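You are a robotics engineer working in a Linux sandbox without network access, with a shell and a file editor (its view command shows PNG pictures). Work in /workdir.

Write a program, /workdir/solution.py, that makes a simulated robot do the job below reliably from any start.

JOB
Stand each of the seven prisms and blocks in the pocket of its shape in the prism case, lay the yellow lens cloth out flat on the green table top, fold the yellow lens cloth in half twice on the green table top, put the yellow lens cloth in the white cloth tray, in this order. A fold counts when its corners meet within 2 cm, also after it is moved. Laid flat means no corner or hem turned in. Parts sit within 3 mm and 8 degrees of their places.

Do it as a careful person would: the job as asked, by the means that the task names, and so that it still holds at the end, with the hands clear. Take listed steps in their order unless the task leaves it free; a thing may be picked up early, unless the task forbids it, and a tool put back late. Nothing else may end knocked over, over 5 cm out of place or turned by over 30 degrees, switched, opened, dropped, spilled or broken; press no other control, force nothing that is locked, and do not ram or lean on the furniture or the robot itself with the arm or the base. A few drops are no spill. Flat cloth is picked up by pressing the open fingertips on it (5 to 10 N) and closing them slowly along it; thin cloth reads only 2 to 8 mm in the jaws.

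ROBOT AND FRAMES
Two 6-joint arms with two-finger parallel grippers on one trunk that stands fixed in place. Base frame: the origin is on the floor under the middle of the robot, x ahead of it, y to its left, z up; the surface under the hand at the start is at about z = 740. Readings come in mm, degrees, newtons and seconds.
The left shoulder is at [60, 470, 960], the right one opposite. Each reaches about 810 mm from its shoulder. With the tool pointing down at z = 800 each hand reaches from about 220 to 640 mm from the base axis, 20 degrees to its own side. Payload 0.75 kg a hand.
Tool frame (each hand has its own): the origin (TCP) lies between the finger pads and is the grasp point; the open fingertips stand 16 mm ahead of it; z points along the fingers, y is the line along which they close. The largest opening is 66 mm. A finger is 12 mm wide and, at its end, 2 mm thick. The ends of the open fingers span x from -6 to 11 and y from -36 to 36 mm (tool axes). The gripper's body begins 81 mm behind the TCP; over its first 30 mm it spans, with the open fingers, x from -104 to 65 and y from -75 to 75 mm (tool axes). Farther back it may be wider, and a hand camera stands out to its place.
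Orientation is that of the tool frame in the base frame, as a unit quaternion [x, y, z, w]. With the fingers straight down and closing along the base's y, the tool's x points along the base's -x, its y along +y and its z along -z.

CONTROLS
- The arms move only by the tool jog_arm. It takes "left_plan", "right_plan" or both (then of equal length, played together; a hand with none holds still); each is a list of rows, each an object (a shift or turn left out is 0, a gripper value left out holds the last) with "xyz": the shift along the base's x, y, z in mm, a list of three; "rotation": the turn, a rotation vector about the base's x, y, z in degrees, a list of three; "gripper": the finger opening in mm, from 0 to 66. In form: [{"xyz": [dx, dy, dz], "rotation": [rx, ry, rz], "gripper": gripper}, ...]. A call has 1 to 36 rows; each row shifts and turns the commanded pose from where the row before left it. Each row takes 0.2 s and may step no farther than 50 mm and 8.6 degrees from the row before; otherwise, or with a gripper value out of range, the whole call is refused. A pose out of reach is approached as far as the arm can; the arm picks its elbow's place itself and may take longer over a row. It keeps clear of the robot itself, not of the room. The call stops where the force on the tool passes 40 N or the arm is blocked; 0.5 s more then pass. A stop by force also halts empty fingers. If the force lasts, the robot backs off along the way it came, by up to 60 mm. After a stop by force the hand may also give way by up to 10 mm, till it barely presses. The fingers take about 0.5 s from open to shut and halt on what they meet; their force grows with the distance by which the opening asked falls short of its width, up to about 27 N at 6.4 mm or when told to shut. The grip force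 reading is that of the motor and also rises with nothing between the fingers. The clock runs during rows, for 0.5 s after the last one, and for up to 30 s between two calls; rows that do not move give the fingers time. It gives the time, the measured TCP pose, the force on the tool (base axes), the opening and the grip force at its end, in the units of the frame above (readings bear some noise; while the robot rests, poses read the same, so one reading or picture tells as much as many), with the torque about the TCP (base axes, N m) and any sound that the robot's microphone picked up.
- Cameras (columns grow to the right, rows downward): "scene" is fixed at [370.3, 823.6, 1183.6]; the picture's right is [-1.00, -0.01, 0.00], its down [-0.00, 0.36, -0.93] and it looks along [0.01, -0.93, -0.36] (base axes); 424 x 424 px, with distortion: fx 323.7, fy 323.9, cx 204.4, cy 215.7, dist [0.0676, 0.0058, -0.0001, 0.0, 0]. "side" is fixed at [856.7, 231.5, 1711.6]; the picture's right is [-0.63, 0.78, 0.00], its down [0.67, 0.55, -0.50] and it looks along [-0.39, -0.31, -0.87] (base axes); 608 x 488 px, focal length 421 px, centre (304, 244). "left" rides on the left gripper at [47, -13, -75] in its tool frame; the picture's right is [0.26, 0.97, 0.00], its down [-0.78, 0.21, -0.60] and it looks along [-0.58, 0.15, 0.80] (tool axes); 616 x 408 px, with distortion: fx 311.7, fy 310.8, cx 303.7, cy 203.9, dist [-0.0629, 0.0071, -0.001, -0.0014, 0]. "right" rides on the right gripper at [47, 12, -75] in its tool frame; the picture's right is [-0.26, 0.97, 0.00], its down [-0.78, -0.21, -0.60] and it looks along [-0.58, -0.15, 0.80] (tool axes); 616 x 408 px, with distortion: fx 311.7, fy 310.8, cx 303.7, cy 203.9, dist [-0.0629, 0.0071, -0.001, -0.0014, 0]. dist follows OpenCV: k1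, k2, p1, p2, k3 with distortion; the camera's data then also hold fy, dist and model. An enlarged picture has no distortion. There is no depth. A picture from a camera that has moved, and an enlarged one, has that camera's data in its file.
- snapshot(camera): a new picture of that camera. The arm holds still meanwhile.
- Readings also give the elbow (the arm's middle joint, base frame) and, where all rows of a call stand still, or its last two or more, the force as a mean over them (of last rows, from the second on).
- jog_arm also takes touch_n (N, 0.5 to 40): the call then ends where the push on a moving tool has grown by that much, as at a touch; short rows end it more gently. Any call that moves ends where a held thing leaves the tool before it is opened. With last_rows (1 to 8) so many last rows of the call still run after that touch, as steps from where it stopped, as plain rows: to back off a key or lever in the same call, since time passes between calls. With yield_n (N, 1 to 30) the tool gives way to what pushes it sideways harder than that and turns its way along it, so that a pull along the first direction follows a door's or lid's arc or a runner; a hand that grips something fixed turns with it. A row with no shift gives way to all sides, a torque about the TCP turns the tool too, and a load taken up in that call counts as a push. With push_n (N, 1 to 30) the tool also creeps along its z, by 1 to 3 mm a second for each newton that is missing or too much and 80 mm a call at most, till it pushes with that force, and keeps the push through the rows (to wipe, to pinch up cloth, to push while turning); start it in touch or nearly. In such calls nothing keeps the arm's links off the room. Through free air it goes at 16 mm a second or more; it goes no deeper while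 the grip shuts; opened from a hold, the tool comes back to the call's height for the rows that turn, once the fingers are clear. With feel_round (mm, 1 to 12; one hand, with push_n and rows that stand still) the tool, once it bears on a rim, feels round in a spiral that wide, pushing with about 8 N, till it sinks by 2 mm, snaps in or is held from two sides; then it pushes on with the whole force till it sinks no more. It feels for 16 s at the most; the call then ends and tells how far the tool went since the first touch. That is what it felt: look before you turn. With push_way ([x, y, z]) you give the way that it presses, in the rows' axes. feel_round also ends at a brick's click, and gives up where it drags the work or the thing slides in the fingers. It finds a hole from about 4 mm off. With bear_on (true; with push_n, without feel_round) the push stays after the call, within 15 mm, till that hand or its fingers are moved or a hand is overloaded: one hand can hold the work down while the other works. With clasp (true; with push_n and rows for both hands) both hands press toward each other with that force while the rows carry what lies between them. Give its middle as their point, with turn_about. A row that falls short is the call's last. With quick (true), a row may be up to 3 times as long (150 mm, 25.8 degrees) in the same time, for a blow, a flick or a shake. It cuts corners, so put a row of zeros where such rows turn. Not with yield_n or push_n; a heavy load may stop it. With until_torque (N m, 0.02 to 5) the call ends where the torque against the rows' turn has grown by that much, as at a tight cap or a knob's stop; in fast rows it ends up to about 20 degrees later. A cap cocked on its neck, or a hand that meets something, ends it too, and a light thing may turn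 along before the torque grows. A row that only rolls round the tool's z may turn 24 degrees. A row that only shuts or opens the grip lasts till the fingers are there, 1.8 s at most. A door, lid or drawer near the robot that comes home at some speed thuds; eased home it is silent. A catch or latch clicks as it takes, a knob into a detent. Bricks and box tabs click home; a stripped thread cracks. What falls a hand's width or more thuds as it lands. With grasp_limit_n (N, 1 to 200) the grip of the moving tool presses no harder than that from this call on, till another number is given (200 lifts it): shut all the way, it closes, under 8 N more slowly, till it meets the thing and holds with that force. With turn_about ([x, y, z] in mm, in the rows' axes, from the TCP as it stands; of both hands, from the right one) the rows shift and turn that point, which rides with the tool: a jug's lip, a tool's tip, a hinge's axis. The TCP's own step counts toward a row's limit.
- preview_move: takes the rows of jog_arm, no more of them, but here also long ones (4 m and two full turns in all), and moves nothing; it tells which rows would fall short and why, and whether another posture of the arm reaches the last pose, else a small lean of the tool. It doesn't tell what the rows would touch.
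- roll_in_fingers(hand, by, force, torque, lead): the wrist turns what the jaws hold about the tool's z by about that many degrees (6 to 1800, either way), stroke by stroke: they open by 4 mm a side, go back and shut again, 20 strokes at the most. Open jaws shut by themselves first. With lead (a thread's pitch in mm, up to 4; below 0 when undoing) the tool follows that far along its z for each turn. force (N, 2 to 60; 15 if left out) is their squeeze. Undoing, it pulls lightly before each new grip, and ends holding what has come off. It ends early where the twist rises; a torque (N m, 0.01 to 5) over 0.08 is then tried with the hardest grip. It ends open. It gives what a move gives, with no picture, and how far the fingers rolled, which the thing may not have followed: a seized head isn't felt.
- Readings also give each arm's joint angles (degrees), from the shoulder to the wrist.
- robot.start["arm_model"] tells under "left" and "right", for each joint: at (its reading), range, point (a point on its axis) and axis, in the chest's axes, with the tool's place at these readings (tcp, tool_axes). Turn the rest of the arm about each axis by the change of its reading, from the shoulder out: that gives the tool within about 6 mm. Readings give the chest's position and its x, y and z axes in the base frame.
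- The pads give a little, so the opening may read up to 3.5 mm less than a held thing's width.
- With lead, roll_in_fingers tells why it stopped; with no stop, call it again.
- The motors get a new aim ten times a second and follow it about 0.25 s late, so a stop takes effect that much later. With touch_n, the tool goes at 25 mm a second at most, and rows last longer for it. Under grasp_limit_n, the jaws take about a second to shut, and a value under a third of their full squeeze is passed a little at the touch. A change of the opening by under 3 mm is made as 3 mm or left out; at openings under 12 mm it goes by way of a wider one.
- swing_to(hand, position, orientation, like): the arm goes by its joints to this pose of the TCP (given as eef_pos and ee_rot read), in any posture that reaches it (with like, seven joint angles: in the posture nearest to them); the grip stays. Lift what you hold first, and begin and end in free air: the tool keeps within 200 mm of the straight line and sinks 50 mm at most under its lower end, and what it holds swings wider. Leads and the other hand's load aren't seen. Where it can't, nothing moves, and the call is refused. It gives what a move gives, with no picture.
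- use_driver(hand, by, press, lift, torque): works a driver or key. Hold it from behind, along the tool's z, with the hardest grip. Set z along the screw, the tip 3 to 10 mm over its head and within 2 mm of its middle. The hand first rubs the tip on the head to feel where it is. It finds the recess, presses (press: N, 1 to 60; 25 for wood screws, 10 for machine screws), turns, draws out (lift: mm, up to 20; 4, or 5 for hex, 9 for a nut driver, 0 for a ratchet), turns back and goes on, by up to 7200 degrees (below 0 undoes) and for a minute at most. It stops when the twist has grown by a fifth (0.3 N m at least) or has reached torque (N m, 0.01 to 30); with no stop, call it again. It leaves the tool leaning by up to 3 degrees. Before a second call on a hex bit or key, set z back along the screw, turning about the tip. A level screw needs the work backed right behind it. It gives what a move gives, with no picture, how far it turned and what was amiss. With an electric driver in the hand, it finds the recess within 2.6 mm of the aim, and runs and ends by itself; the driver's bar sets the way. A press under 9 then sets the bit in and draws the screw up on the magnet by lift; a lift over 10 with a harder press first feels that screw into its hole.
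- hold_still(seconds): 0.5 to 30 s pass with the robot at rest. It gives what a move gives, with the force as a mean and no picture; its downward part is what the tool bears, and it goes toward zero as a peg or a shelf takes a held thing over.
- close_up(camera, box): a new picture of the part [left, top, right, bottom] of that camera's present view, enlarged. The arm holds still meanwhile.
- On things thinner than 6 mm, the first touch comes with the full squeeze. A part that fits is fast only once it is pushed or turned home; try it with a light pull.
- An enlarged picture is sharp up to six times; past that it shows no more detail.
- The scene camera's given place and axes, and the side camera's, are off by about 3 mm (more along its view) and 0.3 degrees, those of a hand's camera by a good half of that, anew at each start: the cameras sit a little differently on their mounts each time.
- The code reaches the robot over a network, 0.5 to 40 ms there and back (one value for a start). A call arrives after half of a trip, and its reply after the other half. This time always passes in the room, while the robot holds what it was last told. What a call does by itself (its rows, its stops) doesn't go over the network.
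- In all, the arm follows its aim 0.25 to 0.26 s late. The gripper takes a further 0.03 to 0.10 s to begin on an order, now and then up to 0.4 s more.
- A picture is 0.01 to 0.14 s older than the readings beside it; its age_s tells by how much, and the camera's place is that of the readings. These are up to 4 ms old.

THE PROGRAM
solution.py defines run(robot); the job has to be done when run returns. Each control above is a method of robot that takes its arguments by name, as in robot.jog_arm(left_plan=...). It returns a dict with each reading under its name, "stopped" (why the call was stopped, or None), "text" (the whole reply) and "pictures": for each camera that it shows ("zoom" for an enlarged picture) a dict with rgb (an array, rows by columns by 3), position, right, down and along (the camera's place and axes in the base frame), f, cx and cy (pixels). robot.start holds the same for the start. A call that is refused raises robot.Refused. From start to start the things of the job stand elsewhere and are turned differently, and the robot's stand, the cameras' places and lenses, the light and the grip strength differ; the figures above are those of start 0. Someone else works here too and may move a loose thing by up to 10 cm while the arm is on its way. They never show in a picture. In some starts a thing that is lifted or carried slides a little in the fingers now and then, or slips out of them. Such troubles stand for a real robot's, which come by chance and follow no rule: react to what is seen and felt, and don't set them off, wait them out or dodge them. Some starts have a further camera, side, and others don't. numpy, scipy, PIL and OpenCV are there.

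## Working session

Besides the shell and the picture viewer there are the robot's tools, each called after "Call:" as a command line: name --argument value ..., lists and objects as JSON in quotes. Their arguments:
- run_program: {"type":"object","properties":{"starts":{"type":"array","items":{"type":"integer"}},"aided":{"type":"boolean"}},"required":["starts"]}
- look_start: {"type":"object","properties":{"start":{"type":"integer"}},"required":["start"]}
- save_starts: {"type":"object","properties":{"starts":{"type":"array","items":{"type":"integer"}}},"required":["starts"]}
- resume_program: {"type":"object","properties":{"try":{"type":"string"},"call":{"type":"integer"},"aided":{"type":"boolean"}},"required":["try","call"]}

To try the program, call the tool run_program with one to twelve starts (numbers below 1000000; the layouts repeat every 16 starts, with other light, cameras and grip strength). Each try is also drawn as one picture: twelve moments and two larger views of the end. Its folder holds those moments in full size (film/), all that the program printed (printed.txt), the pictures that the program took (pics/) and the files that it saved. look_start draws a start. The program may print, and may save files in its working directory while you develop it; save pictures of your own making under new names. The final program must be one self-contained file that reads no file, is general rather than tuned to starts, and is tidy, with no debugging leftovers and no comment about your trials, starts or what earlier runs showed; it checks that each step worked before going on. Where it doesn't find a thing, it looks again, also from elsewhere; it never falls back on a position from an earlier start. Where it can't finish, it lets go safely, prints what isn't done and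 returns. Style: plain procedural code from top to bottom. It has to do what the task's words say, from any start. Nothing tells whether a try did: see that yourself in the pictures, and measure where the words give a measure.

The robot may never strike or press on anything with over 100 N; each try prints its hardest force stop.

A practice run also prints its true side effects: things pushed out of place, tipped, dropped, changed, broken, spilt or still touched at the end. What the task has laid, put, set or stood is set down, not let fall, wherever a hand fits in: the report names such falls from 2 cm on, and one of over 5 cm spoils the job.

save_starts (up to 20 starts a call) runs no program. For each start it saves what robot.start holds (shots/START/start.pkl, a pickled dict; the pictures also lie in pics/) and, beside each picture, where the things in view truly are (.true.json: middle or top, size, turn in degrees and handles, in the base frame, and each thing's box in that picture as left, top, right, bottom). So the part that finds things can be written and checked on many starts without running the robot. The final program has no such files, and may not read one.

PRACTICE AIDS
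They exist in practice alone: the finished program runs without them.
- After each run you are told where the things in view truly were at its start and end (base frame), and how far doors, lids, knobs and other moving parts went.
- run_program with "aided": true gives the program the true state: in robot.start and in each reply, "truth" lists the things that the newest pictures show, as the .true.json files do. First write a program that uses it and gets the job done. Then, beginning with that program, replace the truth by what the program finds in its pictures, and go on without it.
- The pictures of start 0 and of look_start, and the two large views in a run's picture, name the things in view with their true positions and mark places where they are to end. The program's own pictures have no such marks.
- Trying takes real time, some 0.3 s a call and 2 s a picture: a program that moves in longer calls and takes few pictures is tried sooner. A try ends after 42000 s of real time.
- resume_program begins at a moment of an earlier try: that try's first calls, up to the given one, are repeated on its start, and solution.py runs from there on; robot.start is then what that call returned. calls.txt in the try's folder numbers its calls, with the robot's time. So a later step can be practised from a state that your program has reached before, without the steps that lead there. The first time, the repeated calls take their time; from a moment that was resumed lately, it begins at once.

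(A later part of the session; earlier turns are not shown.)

```bash
cd /workdir && cat src/30_see.py src/70_cloth.py src/90_start.py
```

```text
# ---------------------------------------------------------------- pictures

def as_view(picture):
    """A picture free of distortion, with its camera's pose and lens."""
    rgb, focal = np.asarray(picture["rgb"]), float(picture["f"])
    centre = np.array([picture["cx"], picture["cy"]]) - 0.5
    if picture.get("dist") is not None:
        lens = np.array([[focal, 0, centre[0]], [0, picture.get("fy", focal), centre[1]], [0, 0, 1.0]])
        plain = np.array([[focal, 0, centre[0]], [0, focal, centre[1]], [0, 0, 1.0]])
        maps = cv2.initUndistortRectifyMap(lens, np.asarray(picture["dist"], float), None, plain,
                                           rgb.shape[1::-1], cv2.CV_32FC1)
        rgb = cv2.remap(rgb, *maps, cv2.INTER_CUBIC, borderMode=cv2.BORDER_REPLICATE)
    u, _, vt = np.linalg.svd(np.array([picture["right"], picture["down"], picture["along"]], float).T)
    return {"rgb": rgb.astype(np.float32), "focal": focal, "centre": centre,
            "pose": (np.array(picture["position"], float), u @ vt)}


def project(view, points):
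    local = (np.asarray(points, float) - view["pose"][0]) @ view["pose"][1]
    return local[..., :2] / np.maximum(local[..., 2:], 1e-3) * view["focal"] + view["centre"]


def on_plane(view, pixels, z):
    """Where the rays through these pixels meet the height z."""
    flat = (np.asarray(pixels, float) - view["centre"]) / view["focal"]
    rays = np.concatenate([flat, np.ones_like(flat[..., :1])], axis=-1) @ view["pose"][1].T
    return view["pose"][0] + rays * (z - view["pose"][0][2]) / np.minimum(rays[..., 2:], -1e-3)


def inside(view, pixels, border=0.0):
    height, width = view["rgb"].shape[:2]
    return np.all((pixels >= border) & (pixels <= np.array([width, height]) - 1 - border), axis=-1)


def sample(image, pixels):
    """Values of an image at a two-dimensional array of pixels; zero outside."""
    pixels = np.clip(pixels, -1e4, 1e4).astype(np.float32)
    return cv2.remap(image.astype(np.float32, copy=False), pixels[..., 0], pixels[..., 1], cv2.INTER_LINEAR)


def bare_view(camera):
    """What a camera would see now, without taking the picture."""
    view = dict(world["lenses"][camera])
    if camera in HANDS:
        view["pose"] = compose(tool(camera), camera_mount(camera))
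    return view


def look(camera, around=None):
    """Take a picture, enlarged on the points `around` if any are given."""
    whole, box = bare_view(camera), None
    if around is not None:
        size, pixels = np.array(whole["rgb"].shape[1::-1]), project(whole, around)
        low, high = np.clip(pixels.min(axis=0), 0, size), np.clip(pixels.max(axis=0), 0, size)
        half = size * max(((high - low) / size).max(), 1 / 6) / 2
        middle = np.clip((low + high) / 2, half, size - half)
        if half[0] < 0.42 * size[0]:
            box = [int(round(v)) for v in np.r_[middle - half, middle + half]]
    if box is None:
        view = as_view(world["robot"].snapshot(camera=camera)["pictures"][camera])
    else:
        view = as_view(world["robot"].close_up(camera=camera, box=box)["pictures"]["zoom"])
    view["camera"] = camera
    if camera in HANDS:
        view.update(pose=whole["pose"], q=world[camera]["q"].copy(), opening=opening(camera))
    return view


def grid_on(low, high, step, z):
    """Points on a level plane: rows run along y, columns along x."""
    x, y = np.meshgrid(np.arange(low[0], high[0], step), np.arange(low[1], high[1], step))
    return np.stack([x, y, np.full_like(x, z)], axis=-1)


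def edge_normals(view, points, tangents):
    """Pixels of points on edges, and the edges' normals in the picture."""
    pixels = project(view, points)
    along = unit(project(view, points + 0.1 * tangents) - pixels)
    return pixels, np.c_[-along[:, 1], along[:, 0]]


def edge_slopes(view, points, normals, pivot):
    """How far points move along their normals, in pixels, for a shift (mm) and turn (degrees) about `pivot`."""
    position, R = view["pose"]
    local = (points - position) @ R
    depth = local[:, 2:]
    per_mm = np.c_[normals, -(normals * local[:, :2]).sum(axis=1, keepdims=True) / depth] @ R.T * view["focal"] / depth
    return np.c_[per_mm, np.radians(np.cross(points - pivot, per_mm))]


def strongest_step(strength, offsets):
    """For each row of edge strengths: the offset of its peak, to a fraction of a pixel, and the peak's height."""
    peak, height = strength.argmax(axis=1), strength.max(axis=1)
    close = np.abs(offsets - offsets[peak][:, None]) < 1.6
    weight = np.clip(strength - 0.6 * height[:, None], 0, None) * close + 1e-9
    return (weight * offsets).sum(axis=1) / weight.sum(axis=1), height * (peak > 0) * (peak < len(offsets) - 1)


def robust_step(slopes, misses, scale, prior, step=0.0):
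    """Least squares that shrugs off misses well beyond `scale`. Gives the step and its information."""
    step = step + np.zeros(slopes.shape[1])
    for width in (3.0, 2.0, 1.4, 1.0, 1.0):
        weight = 1.0 / (1.0 + ((misses - slopes @ step) / (width * scale)) ** 2) ** 2
        information = slopes.T @ (slopes * weight[:, None]) + prior
        step = np.linalg.solve(information, slopes.T @ (weight * misses))
    return step, information


def nudged(pose, step):
    return pose[0] + step[:3], to_matrix(step[3:]) @ pose[1]


def viewpoint(hand, target, distance, direction, pixel=(300, 150), roll=None):
    """Joints that put `target` at that pixel of the hand's camera, seen as nearly as possible from
    `distance` along `direction`. `roll` asks for a heading of the tool. None if there are none."""
    lens, mount, best = world["lenses"][hand], camera_mount(hand), (np.inf, None)
    ray = mount[1] @ unit(np.r_[(np.array(pixel) - lens["centre"]) / lens["focal"], 1.0])
    away = unit(lifted(target - world[hand]["shoulder"], 0.0))
    for give in (0.0, 0.15, 0.3, 0.5, 0.8, 1.2):
        sight = unit(unit(direction) + give * away)
        base = Rotation.align_vectors([sight], [ray])[0].as_matrix()
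        for spin in range(0, 360, 20):
            R = to_matrix(sight * spin) @ base
            pose = (target - sight * distance * (1 + 0.3 * give) - R @ mount[0], R)
            q = posture_for(hand, pose, margin=3.0)
            if q is None or lowest_point(pose) < TABLE_Z + 75.0 or pose[0][0] < 240.0:
                continue
            cost = 200.0 * give + 0.25 * np.abs(q - world[hand]["q"]).max() + 0.1 * abs(q[3])
            cost += 0.0 if roll is None else abs(wrap(heading(R[:, 1]) - 90.0 - roll))
            best = min(best, (cost, q), key=lambda option: option[0])
    return best[1]


# ---------------------------------------------------------------- seeing the cloth and the tray

CLOTH_SIDE, TRAY_SIDE, TRAY_HEIGHT = 290.0, 210.0, 25.0
MAP_STEP = 2.0
MAP = grid_on((150, -800), (950, 600), MAP_STEP, TABLE_Z + 1.5)
SQUARE = np.array([[1.0, 1], [-1, 1], [-1, -1], [1, -1]]) / 2


def cloth_mask(view):
    """What is yellow in a picture, with the pale sheen on the ridges within it."""
    r, g, b = np.moveaxis(cv2.GaussianBlur(view["rgb"], (0, 0), 0.6) + 4.0, -1, 0).clip(1.0)
    yellow = r * g / (b * b) * (r > 0.9 * g) * (r < 1.55 * g) * (g > 35)
    width = int(view["focal"] / 36) * 2 + 1
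    within = cv2.morphologyEx((yellow > 3.0).astype(np.uint8), cv2.MORPH_CLOSE, np.ones((width, width), np.uint8))
    return (within > 0) & (yellow > 1.8)


def largest_patch(mask):
    labels = ndimage.label(mask)[0]
    return ndimage.binary_fill_holes(labels == 1 + np.bincount(labels.ravel(), minlength=2)[1:].argmax())


def depth_in(region):
    """How far each cell of the map lies inside a region; below zero outside it."""
    inner, outer = (cv2.distanceTransform(part.astype(np.uint8), cv2.DIST_L2, 5) for part in (region, ~region))
    return (inner - outer - np.where(region, 0.5, -0.5)).clip(-500, 500) * MAP_STEP


def map_at(values, points):
    cells = (np.asarray(points, float)[..., :2] - MAP[0, 0, :2]) / MAP_STEP
    return ndimage.map_coordinates(values, [cells[..., 1], cells[..., 0]], order=1, mode="nearest")


def region_of(polygon):
    cells = (np.asarray(polygon)[:, :2] - MAP[0, 0, :2]) / MAP_STEP * 16
    return cv2.fillPoly(np.zeros(MAP.shape[:2], np.uint8), [cells.round().astype(np.int32)], 1, shift=4) > 0


def outline_of(region):
    """Points round a region of the map, counter-clockwise and 2 mm apart."""
    contours = cv2.findContours(region.astype(np.uint8), cv2.RETR_EXTERNAL, cv2.CHAIN_APPROX_NONE)[0]
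    line = max(contours, key=len)[::-1, 0] * MAP_STEP + MAP[0, 0, :2]
    line = ndimage.gaussian_filter1d(line, 0.8, axis=0, mode="wrap")
    line = np.r_[line, line[:1]]
    marks = np.r_[0.0, np.cumsum(np.linalg.norm(np.diff(line, axis=0), axis=1))]
    return np.array([np.interp(np.arange(0.0, marks[-1] - 1.0, 2.0), marks, axis) for axis in line.T]).T


def rectangle(place, length, width):
    """The corners of a level rectangle round a pose, counter-clockwise from its far left one."""
    return apply(place, np.c_[SQUARE * [length, width], np.zeros(4)])


def swing_all(goals, floor=TABLE_Z + 70.0, grip=66.0):
    """Take hands through free air to their joints, together."""
    tracks = {hand: swing_track(hand, q, floor, ()) for hand, q in goals.items()}
    follow(pace(tracks, 45.0), {hand: [grip] for hand in goals})
    return all(gap(tool(hand), tool_at(hand, q))[0] < 15.0 or swing(hand, q, floor) for hand, q in goals.items())


def rest(hand):
    return posture_for(hand, (world[hand]["shoulder"] + [280.0, 0.0, 60.0], pointing(0.0, 15.0)))


def step_aside(hands):
    for hand in hands:
        if np.abs(world[hand]["q"] - rest(hand)).max() > 5.0:
            swing(hand, rest(hand))


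def reach_to(hand, point):
    return np.linalg.norm(np.asarray(point)[..., :2] - world[hand]["shoulder"][:2], axis=-1)


def watch(spot):
    """Pictures of a spot of the table from high above, taken by the hands that are near enough."""
    target, goals = lifted(spot, TABLE_Z), {}
    near = sorted(HANDS, key=lambda hand: reach_to(hand, target))
    near = near if reach_to(near[1], target) <= 770.0 else near[:1]
    for hand in near:
        outward = heading(target - world[hand]["shoulder"])
        options = (viewpoint(hand, target, distance, sight_line(outward, tilt), (305, 95 + 50 * len(near)), outward)
                   for distance, tilt in ((510.0, 18.0), (460.0, 5.0), (435.0, -8.0), (380.0, -15.0)))
        goals[hand] = next((q for q in options if q is not None), None)
    near = [hand for hand in near if goals[hand] is not None]
    if len(near) == 2 and apart({hand: {"q": q, "pose": tool_at(hand, q), "gape": 66.0} for hand, q in goals.items()}) < 30.0:
        near = near[:1]
    swing_all({hand: goals[hand] if hand in near else rest(hand) for hand in HANDS})
    return [look(hand) for hand in near]


def chart(views, region=True):
    """Maps of the cloth within a region, of the bare table and of all that the views show."""
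    yellow, seen = share_seen(views, [cloth_mask(view) for view in views], MAP)
    green = share_seen(views, [table_and_glass(view)[0] for view in views], MAP)[0]
    return largest_patch(region & (yellow > np.maximum(0.3, 1.1 * green))), green > 0.3, seen > 0.5


def see_cloth():
    """The cloth's outline, from as many views as it takes to see all of it; None if it is nowhere on the table."""
    views, spot, outline = [], world["cloth"], None
    elsewhere = [(450, -50), (520, -380), (520, 250), (680, -250), (420, -600), (420, 550)]
    for _ in range(7):
        views += watch(spot)
        cloth, _, seen = chart(views)
        if cloth.sum() * MAP_STEP ** 2 < 5000.0:
            spot = elsewhere[0]
            elsewhere = elsewhere[1:] + [spot]
            continue
        outline, world["cloth"] = outline_of(cloth), MAP[cloth].mean(axis=0)
        cut = outline[map_at(depth_in(seen), outline) < 3.0]
        if len(cut) < 3:
            break
        spot = cut[np.linalg.norm(cut - spot[:2], axis=1).argmax()]
    return outline


def area_of(outline):
    return cv2.contourArea(outline.astype(np.float32))


def four_corners(outline, out):
    """An outline's corners as a rectangle's, counter-clockwise from the far left one as seen along the heading `out`."""
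    yaw = out + wrap(cv2.minAreaRect(outline.astype(np.float32))[2] - out, 90.0)
    return [{"at": outline[(outline @ bearing(yaw + angle)[:2]).argmax()], "inward": yaw + angle + 180.0, "angle": 90.0}
            for angle in (45.0, 135.0, 225.0, 315.0)]


def shape_of(outline, corners):
    """The lengths of the left, near, right and far side between four corners, and how far the outline strays from them."""
    points = np.array([corner["at"] for corner in corners])
    stray = max(abs(cv2.pointPolygonTest(points.astype(np.float32), point, True)) for point in outline.tolist())
    return np.linalg.norm(np.roll(points, -1, axis=0) - points, axis=1), stray


def quadrangle(outline, out):
    """Where straight lines along an outline's four sides meet, counter-clockwise from the far left as seen along `out`."""
    ends, lines = np.array([corner["at"] for corner in four_corners(outline, out)]), []
    for first, last in zip(ends, np.roll(ends, -1, axis=0)):
        length, along = np.linalg.norm(last - first), unit(last - first)
        x, y = np.array([along, [-along[1], along[0]]]) @ (outline - (first + last) / 2).T
        own = (np.abs(x) < 0.5 * length - 14.0) & (np.abs(y) < 35.0)
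        dx, dy, *point = cv2.fitLine((outline[own] if own.sum() > 5 else np.array([first, last])).astype(np.float32),
                                     cv2.DIST_HUBER, 1.5, 0.01, 0.01).ravel()
        lines.append([-dy, dx, dy * point[0] - dx * point[1]])
    meetings = np.cross(np.roll(lines, 1, axis=0), lines)
    return meetings[:, :2] / (meetings[:, 2:] + 1e-9)


def on_side(quad, side, share=0.5):
    """A spot on the left, near, right or far side (0 to 3) of a quadrangle, described like a corner."""
    first, last = quad[side], quad[(side + 1) % 4]
    return {"at": first + share * (last - first), "inward": heading(last - first) + 90.0, "angle": 180.0, "square": True}


def corner_of(outline, quad, k):
    """A corner of the cloth's quadrangle, with how far the cloth stops short of it and how blunt it is there."""
    inward = heading(unit(quad[k - 1] - quad[k]) + unit(quad[(k + 1) % 4] - quad[k]))
    depth, across = ((outline - quad[k]) @ turn(2, inward)[:2, :2]).T
    return {"at": quad[k], "inward": inward, "angle": 90.0, "short": depth.min(), "blunt": np.ptp(across[depth < depth.min() + 9.0]) - 18.0}


def frame_of(spot):
    return lifted(spot["at"], TABLE_Z), turn(2, spot["inward"])


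def pose_of(quad):
    return lifted(quad.mean(axis=0), TABLE_Z), turn(2, heading(quad[0] + quad[3] - quad[1] - quad[2]))


def sides_of(quad):
    return np.linalg.norm(np.roll(quad, -1, axis=0) - quad, axis=1)


def find_tray(views):
    """The pose of the tray's floor, by matching a white square on the green; None if the views do not show it."""
    greens = [table_and_glass(view)[0] for view in views]
    whites = [(view["rgb"].min(axis=2) > 85) & ~green & ~cloth_mask(view) for view, green in zip(views, greens)]
    white, green = (share_seen(views, masks, MAP + (TRAY_HEIGHT - 4.0) * UP)[0] for masks in (whites, greens))
    evidence, half, best = np.float32(white * (MAP[..., 0] > 200.0) - green), 90, (0.0, None)
    for yaw in np.arange(-45.0, 45.0, 1.5):
        pattern = np.zeros((2 * half + 1, 2 * half + 1), np.float32)
        for side, value in ((TRAY_SIDE + 40.0, -1.0), (TRAY_SIDE, 1.0), (TRAY_SIDE - 70.0, 0.3)):
            corners = (SQUARE @ turn(2, yaw)[:2, :2].T * side / MAP_STEP + half) * 16
            cv2.fillPoly(pattern, [corners.round().astype(np.int32)], value, shift=4)
        _, score, _, (x, y) = cv2.minMaxLoc(cv2.filter2D(evidence, -1, pattern / np.abs(pattern).sum()))
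        if score > best[0]:
            best = (score, (lifted(MAP[y, x], TABLE_Z + 3.0), turn(2, yaw)))
    return best[1] if best[0] > 0.4 else None


def corners_along(outline):
    """The convex corners of an outline, each with its place, inward bisector and angle."""
    def angles(reach):
        ahead, behind = np.roll(outline, -reach, axis=0) - outline, np.roll(outline, reach, axis=0) - outline
        return np.degrees(np.arctan2(behind[:, 1], behind[:, 0]) - np.arctan2(ahead[:, 1], ahead[:, 0])) % 360, ahead

    wide, ahead = angles(14)
    fine = angles(6)[0]
    blunt = wide + fine
    peaks = np.flatnonzero((blunt == ndimage.minimum_filter1d(blunt, 21, mode="wrap")) & (wide < 150))
    return [{"at": outline[k], "inward": heading(ahead[k]) + wide[k] / 2, "angle": wide[k],
             "doubt": abs(wide[k] - 92.0) + 0.7 * abs(fine[k] - 98.0)} for k in peaks]


def choose_place(room):
    """The pose at which the flat cloth has room on the table, within reach of both hands."""
    clear = depth_in(~region_of(rectangle(world["case"], *2 * CASE_HALF[:2])))
    middles = grid_on((390, -220), (425, 5), 5.0, TABLE_Z).reshape(-1, 1, 3)
    rim = middles + along_outline(SQUARE * 295.0, 20.0, 0.0)[0]
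    nearest = map_at(clear, rim).min(axis=1)
    cost = 2.0 * (30.0 - map_at(room, rim[:, rim[0, :, 0] > 280.0]).min(axis=1)).clip(0)
    cost += 3.0 * (30.0 - nearest).clip(0) + 0.3 * (70.0 - nearest).clip(0) - 0.5 * middles[:, 0, 0]
    reach = reach_to("left", middles + [147.0, 147.0, 0.0])[:, 0]
    cost += 0.1 * reach + 0.4 * (reach - 670.0).clip(0) + 10.0 * (reach - 700.0).clip(0)
    return middles[cost.argmin(), 0], np.eye(3)


# ---------------------------------------------------------------- the job

def wake_up(robot):
    start = robot.start
    world.update(robot=robot, sightings=[], stay=0, case=None, loose={}, seated={}, missed=[],
                 lenses={camera: as_view(picture) for camera, picture in start["pictures"].items()})
    for hand in HANDS:
        shoulder = np.array(start["arm_model"][hand]["point"][1]) + [0.0, 0.0, start["chest position"][2]]
        world[hand] = {"shoulder": shoulder, "calibration": np.zeros(len(CALIBRATION_SPREAD)), "slack": np.zeros(6)}
        world[hand]["q"] = read_joints(hand, start)
        world[hand]["mount"] = compose(inverse(tool(hand)), world["lenses"][hand]["pose"])
    take_readings(start)
```

```bash
cd /workdir && cat dev/ed.py && cat src/20_move.py && sed -n 1,80p src/45_calibrate.py
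```

```text
import re
class F:
    def __init__(s,p): s.p='/workdir/'+p; s.s=open(s.p).read()
    def fn(s,name): return re.search(r'^def %s\(.*?\n(?=\n\n|\Z)'%name,s.s,re.S|re.M).group(0)
    def set(s,name,text): s.s=s.s.replace(s.fn(name),text.lstrip('\n')) if text else s.s.replace('\n\n'+s.fn(name),''); return s.save()
    def rep(s,a,b):
        assert s.s.count(a)>=1,('missing',a); s.s=s.s.replace(a,b); return s.save()
    def save(s): open(s.p,'w').write(s.s); return s


# ---------------------------------------------------------------- moving the arms

# A joint rests short of its command: its weight sags it, and friction holds it anywhere in a band.
# An arm's "slack" tells where in that band each joint is, from -1 to 1.
SAG = np.array([0.0, 0.17, 0.125, 0.5, 0.6, 0.0])
BAND = np.array([0.15, 0.50, 0.48, 0.12, 0.20, 0.15])
BAND_PER_LOAD = np.array([0.0, 0.09, 0.0, 0.0, 0.0, 0.0])


def friction_band(hand, q):
    return BAND + BAND_PER_LOAD * np.abs(gravity_load(hand, q))


def command_for(hand, q, slack):
    return q - SAG * gravity_load(hand, q) + slack * friction_band(hand, q)


def take_readings(reply, commands=None):
    """Note a reply; `commands` holds the last joint command of each hand that was moved."""
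    world["readings"] = reply
    for hand in HANDS:
        arm = world[hand]
        q = read_joints(hand, reply)
        if commands and hand in commands:
            command = q if reply["stopped"] else commands[hand]
            slack = (command - command_for(hand, q, 0.0)) / friction_band(hand, q)
            arm["slack"] = np.clip(slack, -1.0, 1.0)
        arm["q"] = q
    return reply


def rows_along(hand, path):
    """The rows that lead the joints through `path`, and the last joint command."""
    arm = world[hand]
    q, slack = arm["q"], arm["slack"]
    command = command_for(hand, q, slack)
    pose, rows = chain(hand, command)[0], []
    for target in path:
        moving = np.abs(target - q) > 0.03
        slack, q = np.where(moving, np.sign(target - q), slack), np.where(moving, target, q)
        command = command_for(hand, target, slack)
        ahead = chain(hand, command)[0]
        rows.append({"xyz": ahead[0] - pose[0], "rotation": to_rotvec(ahead[1] @ pose[1].T)})
        pose = ahead
    return rows, command


def within_row_limits(rows):
    """Carry what exceeds a row's limits over to the next row."""
    shift, twist, result = np.zeros(3), np.eye(3), []
    for row in rows:
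        shift, twist = shift + row["xyz"], to_matrix(row["rotation"]) @ twist
        step = shift * min(1.0, 49.0 / (np.linalg.norm(shift) + 1e-9))
        rotvec = to_rotvec(twist)
        rotvec *= min(1.0, 8.5 / (np.linalg.norm(rotvec) + 1e-9))
        shift, twist = shift - step, twist @ to_matrix(-rotvec)
        result.append(dict(row, xyz=step.tolist(), rotation=rotvec.tolist()))
    return result


def follow(paths, grips=None, **options):
    """Lead one or both hands through joint paths of equal length; `grips` gives openings row by row."""
    count = len(next(iter(paths.values())))
    for first in range(0, count, 36):
        plans, commands = {}, {}
        for hand, path in paths.items():
            rows, commands[hand] = rows_along(hand, path[first:first + 36])
            for row, grip in zip(rows, (grips or {}).get(hand, [])[first:first + 36]):
                row["gripper"] = float(np.clip(grip, 0.0, 66.0))
            plans[hand + "_plan"] = within_row_limits(rows)
        reply = take_readings(world["robot"].jog_arm(**plans, **options), commands)
        if reply["stopped"]:
            return False
    return True


def pace(tracks, speed):
    """Rows for dense joint tracks of equal length: at most `speed` mm a row, easing in and out."""
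    effort = 0.0
    for hand, track in tracks.items():
        poses = [chain(hand, q)[0] for q in track]
        steps = np.array([gap(a, b) for a, b in zip(poses, poses[1:])])
        swing = np.abs(np.diff(track, axis=0)).max(axis=1)
        effort = np.maximum(effort, np.max([steps[:, 0] / speed, steps[:, 1] / 7.0, swing / 12.0], axis=0))
    marks = np.r_[0.0, np.cumsum(effort + 1e-9)]
    count = int(np.ceil(marks[-1])) + (2 if marks[-1] > 1.0 else 1 if marks[-1] > 0.3 else 0)
    weights = np.minimum(np.minimum(np.arange(1, count + 1) / 2.0, np.arange(count, 0, -1) / 2.5), 1.0)
    at = np.cumsum(weights) / weights.sum() * marks[-1]
    return {hand: np.array([np.interp(at, marks, joint) for joint in np.array(track).T]).T
            for hand, track in tracks.items()}


def straight_track(hand, poses, q=None, steps=8):
    """Joints along straight lines through `poses`, from q on; None where the arm cannot follow them."""
    track = [world[hand]["q"] if q is None else q]
    for goal in poses:
        origin = tool_at(hand, track[-1])
        for t in np.arange(1, steps + 1) / steps:
            ahead = joints_for(hand, blend(origin, goal, t), track[-1], margin=0.5)
            if ahead is None or np.abs(ahead - track[-1]).max() > 60.0:
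                return None
            track.append(ahead)
    return np.array(track)


def move(goals, speed=30.0, grips=None, **options):
    """Move hands in straight lines through their lists of poses. Tells whether they got through."""
    tracks = {hand: straight_track(hand, poses) for hand, poses in goals.items()}
    if any(track is None for track in tracks.values()):
        return False
    return follow(pace(tracks, speed), {hand: [grip] for hand, grip in (grips or {}).items()}, **options)


def settle(goals, tolerance=1.0, tries=3):
    """Bring hands to their poses, correcting until they are within `tolerance`."""
    for _ in range(tries):
        off = {hand: [pose] for hand, pose in goals.items()
               if np.max(np.array(gap(tool(hand), pose)) / [1.0, 0.6]) > tolerance}
        if not off or not move(off, speed=15.0):
            break
    return all(gap(tool(hand), pose)[0] < 3.0 * tolerance for hand, pose in goals.items())


def set_grips(grips, rows=1, **options):
    """Open or shut fingers, evenly over some rows, with the arms at rest."""
    plans = {hand + "_plan": [{"gripper": float(np.clip(g, 0.0, 66.0))}
                              for g in np.linspace(opening(hand), grip, rows + 1)[1:]]
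             for hand, grip in grips.items()}
    return take_readings(world["robot"].jog_arm(**plans, **options))


# A finger's sections in the tool frame: z, least and greatest x, and its inner and outer y from the pad.
FINGER = np.array([[-75.0, -25, 23, 5, 28], [-51, -36, 27, 4, 28], [-34, -29, 13, 3, 24], [16, -7, 5.5, 0, 2.5]])
# The rest of the hand as boxes (middle and half size): rail, camera, housing and wrist.
BODY = np.array([[[0, 0, -95], [33, 77, 16]], [[42, 0, -89], [23, 25, 11]],
                 [[-75, 0, -118], [40, 27, 22]], [[0, 0, -175], [42, 45, 65]]], float)


def box_corners(centre, half):
    return np.asarray(centre, float) + np.array(list(itertools.product((-1, 1), repeat=3))) * half


def finger_corners(section, gape, side):
    z, x_low, x_high, y_in, y_out = section
    return np.array([[x, side * (gape / 2 + y), z] for x in (x_low, x_high) for y in (y_in, y_out)])


BODY_CORNERS = np.concatenate([box_corners(*box) for box in BODY])


def lowest_point(pose, gape=66.0, load=()):
    """Height of the lowest point of the hand and of the points `load` (tool frame) that it carries."""
    fingers = [finger_corners(section, gape, side) for section in FINGER for side in (-1, 1)]
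    return apply(pose, np.concatenate([BODY_CORNERS, *fingers, np.reshape(load, (-1, 3))]))[:, 2].min()


def clearance(pose, gape, points):
    """Distance from the hand, with the space between its fingers, to the nearest of some points."""
    local = apply(inverse(pose), np.reshape(points, (-1, 3)))
    x, y, z = local.T
    x_low, x_high, _, y_out = (np.interp(z, FINGER[:, 0], column) for column in FINGER[:, 1:].T)
    beyond = [np.c_[np.maximum(x_low - x, x - x_high), np.abs(y) - gape / 2 - y_out, np.abs(z + 30.0) - 46.0]]
    beyond += [np.abs(local - middle) - half for middle, half in BODY]
    return min(np.linalg.norm(part.clip(0), axis=1).min(initial=np.inf) for part in beyond)


def swing_track(hand, goal, floor, load):
    """Joints from here to the joints `goal`, arched to keep the hand above `floor`; a load is kept at that height."""
    track = np.linspace(world[hand]["q"], goal, 25)
    ends = [lowest_point(tool_at(hand, q), load=load) for q in track[[0, -1]]]
    for k, way in enumerate(track[1:-1], 1):
        least = min(floor, ends[0] + 25.0 * k, ends[1] + 25.0 * (24 - k))
        most = max(floor, ends[0] - 10.0 * k, ends[1] - 10.0 * (24 - k)) if len(load) else np.inf
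        for _ in range(6):
            pose = tool_at(hand, way)
            height = lowest_point(pose, load=load)
            lack = np.clip(height, least, most) - height
            if abs(lack) < 1.0:
                break
            way[1] -= np.degrees(lack / max(np.linalg.norm((pose[0] - world[hand]["shoulder"])[:2]), 250.0))
    return track


def swing(hand, goal, floor=TABLE_Z + 70.0, speed=45.0, grip=None, load=()):
    """Take a hand through free air to the joints `goal`. Tells whether it arrived."""
    for _ in range(2):
        follow(pace({hand: swing_track(hand, goal, floor, load)}, speed), None if grip is None else {hand: [grip]})
        if gap(tool(hand), tool_at(hand, goal))[0] < 15.0 and np.abs(world[hand]["q"] - goal).max() < 25.0:
            return True
    return False


def sight_line(outward, tilt):
    """A direction that looks down, tilted toward a heading."""
    return bearing(outward) * np.sin(np.radians(tilt)) - UP * np.cos(np.radians(tilt))


def level(pose):
    return lifted(pose[0], FOAM_Z), turn(2, heading(pose[1][:, 0]))


def hidden_mask(view, prisms=()):
    """What the fingers, the seated prisms and some other (name, pose) prisms cover in a picture."""
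    hidden = finger_mask(view).astype(np.uint8)
    for name, pose in [(name, seat(name)) for name in world["seated"]] + list(prisms):
        pixels = project(view, apply(pose, corners_of(name) * 1.04)).clip(-2e4, 2e4)
        cv2.fillConvexPoly(hidden, cv2.convexHull(pixels.astype(np.int32)), 1)
    return hidden


def sight_case(view, anew=False):
    """Fit the case in a picture, near where it was last seen or else anywhere. None if that fails."""
    fit = None if anew else track_case(view, world["case"], 10.0, hidden_mask(view))
    if fit is None or fit[2] < 300.0:
        rough = find_case(view)
        fit = rough and track_case(view, rough, 12.0, finger_mask(view))
    return fit if fit and fit[2] > 200.0 else None


def locate_case():
    """Find the case with the fixed cameras or, failing that, with the left hand's. Tells whether it was found."""
    for camera in [c for c in ("side", "scene") if c in world["lenses"]]:
        rough = find_case(look(camera))
        if rough:
            view = look(camera, apply(rough, box_corners([0, 0, 0], CASE_HALF + 15.0)))
            fit = track_case(view, rough, 12.0, finger_mask(view))
            world["case"] = level(fit[0] if fit else rough)
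            return True
    for y in (300.0, 50.0, 550.0):
        q = viewpoint("left", np.array([560.0, y, TABLE_Z]), 420.0, sight_line(0.0, 20.0))
        fit = q is not None and swing("left", q, grip=66.0) and sight_case(look("left"), anew=True)
        if fit:
            world["case"] = level(fit[0])
            return True
    return False


# Views of the case for calibration: distance, tilt, and heading and roll away from the arm's own heading.
CALIBRATION_VIEWS = [(300, 20, 0, 0), (260, 30, -70, -60), (330, 10, 0, -80), (260, 50, -20, -10),
                     (260, 30, 70, 60), (330, 10, 0, 80), (220, 20, 0, 0), (300, 45, 40, -40), (300, 45, -40, 50)]


def calibrate_arm(hand, hands):
    """Look at the case from many sides and fit the calibration of `hands`. Tells whether enough views agree."""
    for distance, tilt, side, roll in CALIBRATION_VIEWS:
        own = [s for s in world["sightings"] if s["hand"] == hand]
        away = world["case"][0] - world[hand]["shoulder"]
        distance += 0.8 * max(0.0, np.linalg.norm(away[:2]) - 600.0)
        q = viewpoint(hand, world["case"][0], distance, sight_line(heading(away) + side, tilt), (300, 170),
                      heading(away) + roll)
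        if q is None or not swing(hand, q, grip=66.0):
            continue
        view = look(hand, apply(world["case"], box_corners([0, 0, 0], CASE_HALF + 5.0)) if len(own) > 1 else None)
        fit = sight_case(view, anew=len(own) < 2)
        if fit:
            add_sighting(view, fit, len(own) > 1)
            calibrate(hands)
    return sum(s["hand"] == hand and s["misfit"] < 8.0 for s in world["sightings"]) >= 4


def add_sighting(view, fit, trusted=True):
    """Note a sighting, as that of a new stay if the case is clearly not where it was."""
    shift, twist = gap(level(fit[0]), world["case"])
    if trusted and (shift > 12.0 or twist > 3.0):
        world["stay"] += 1
    note_sighting(view, fit)
```

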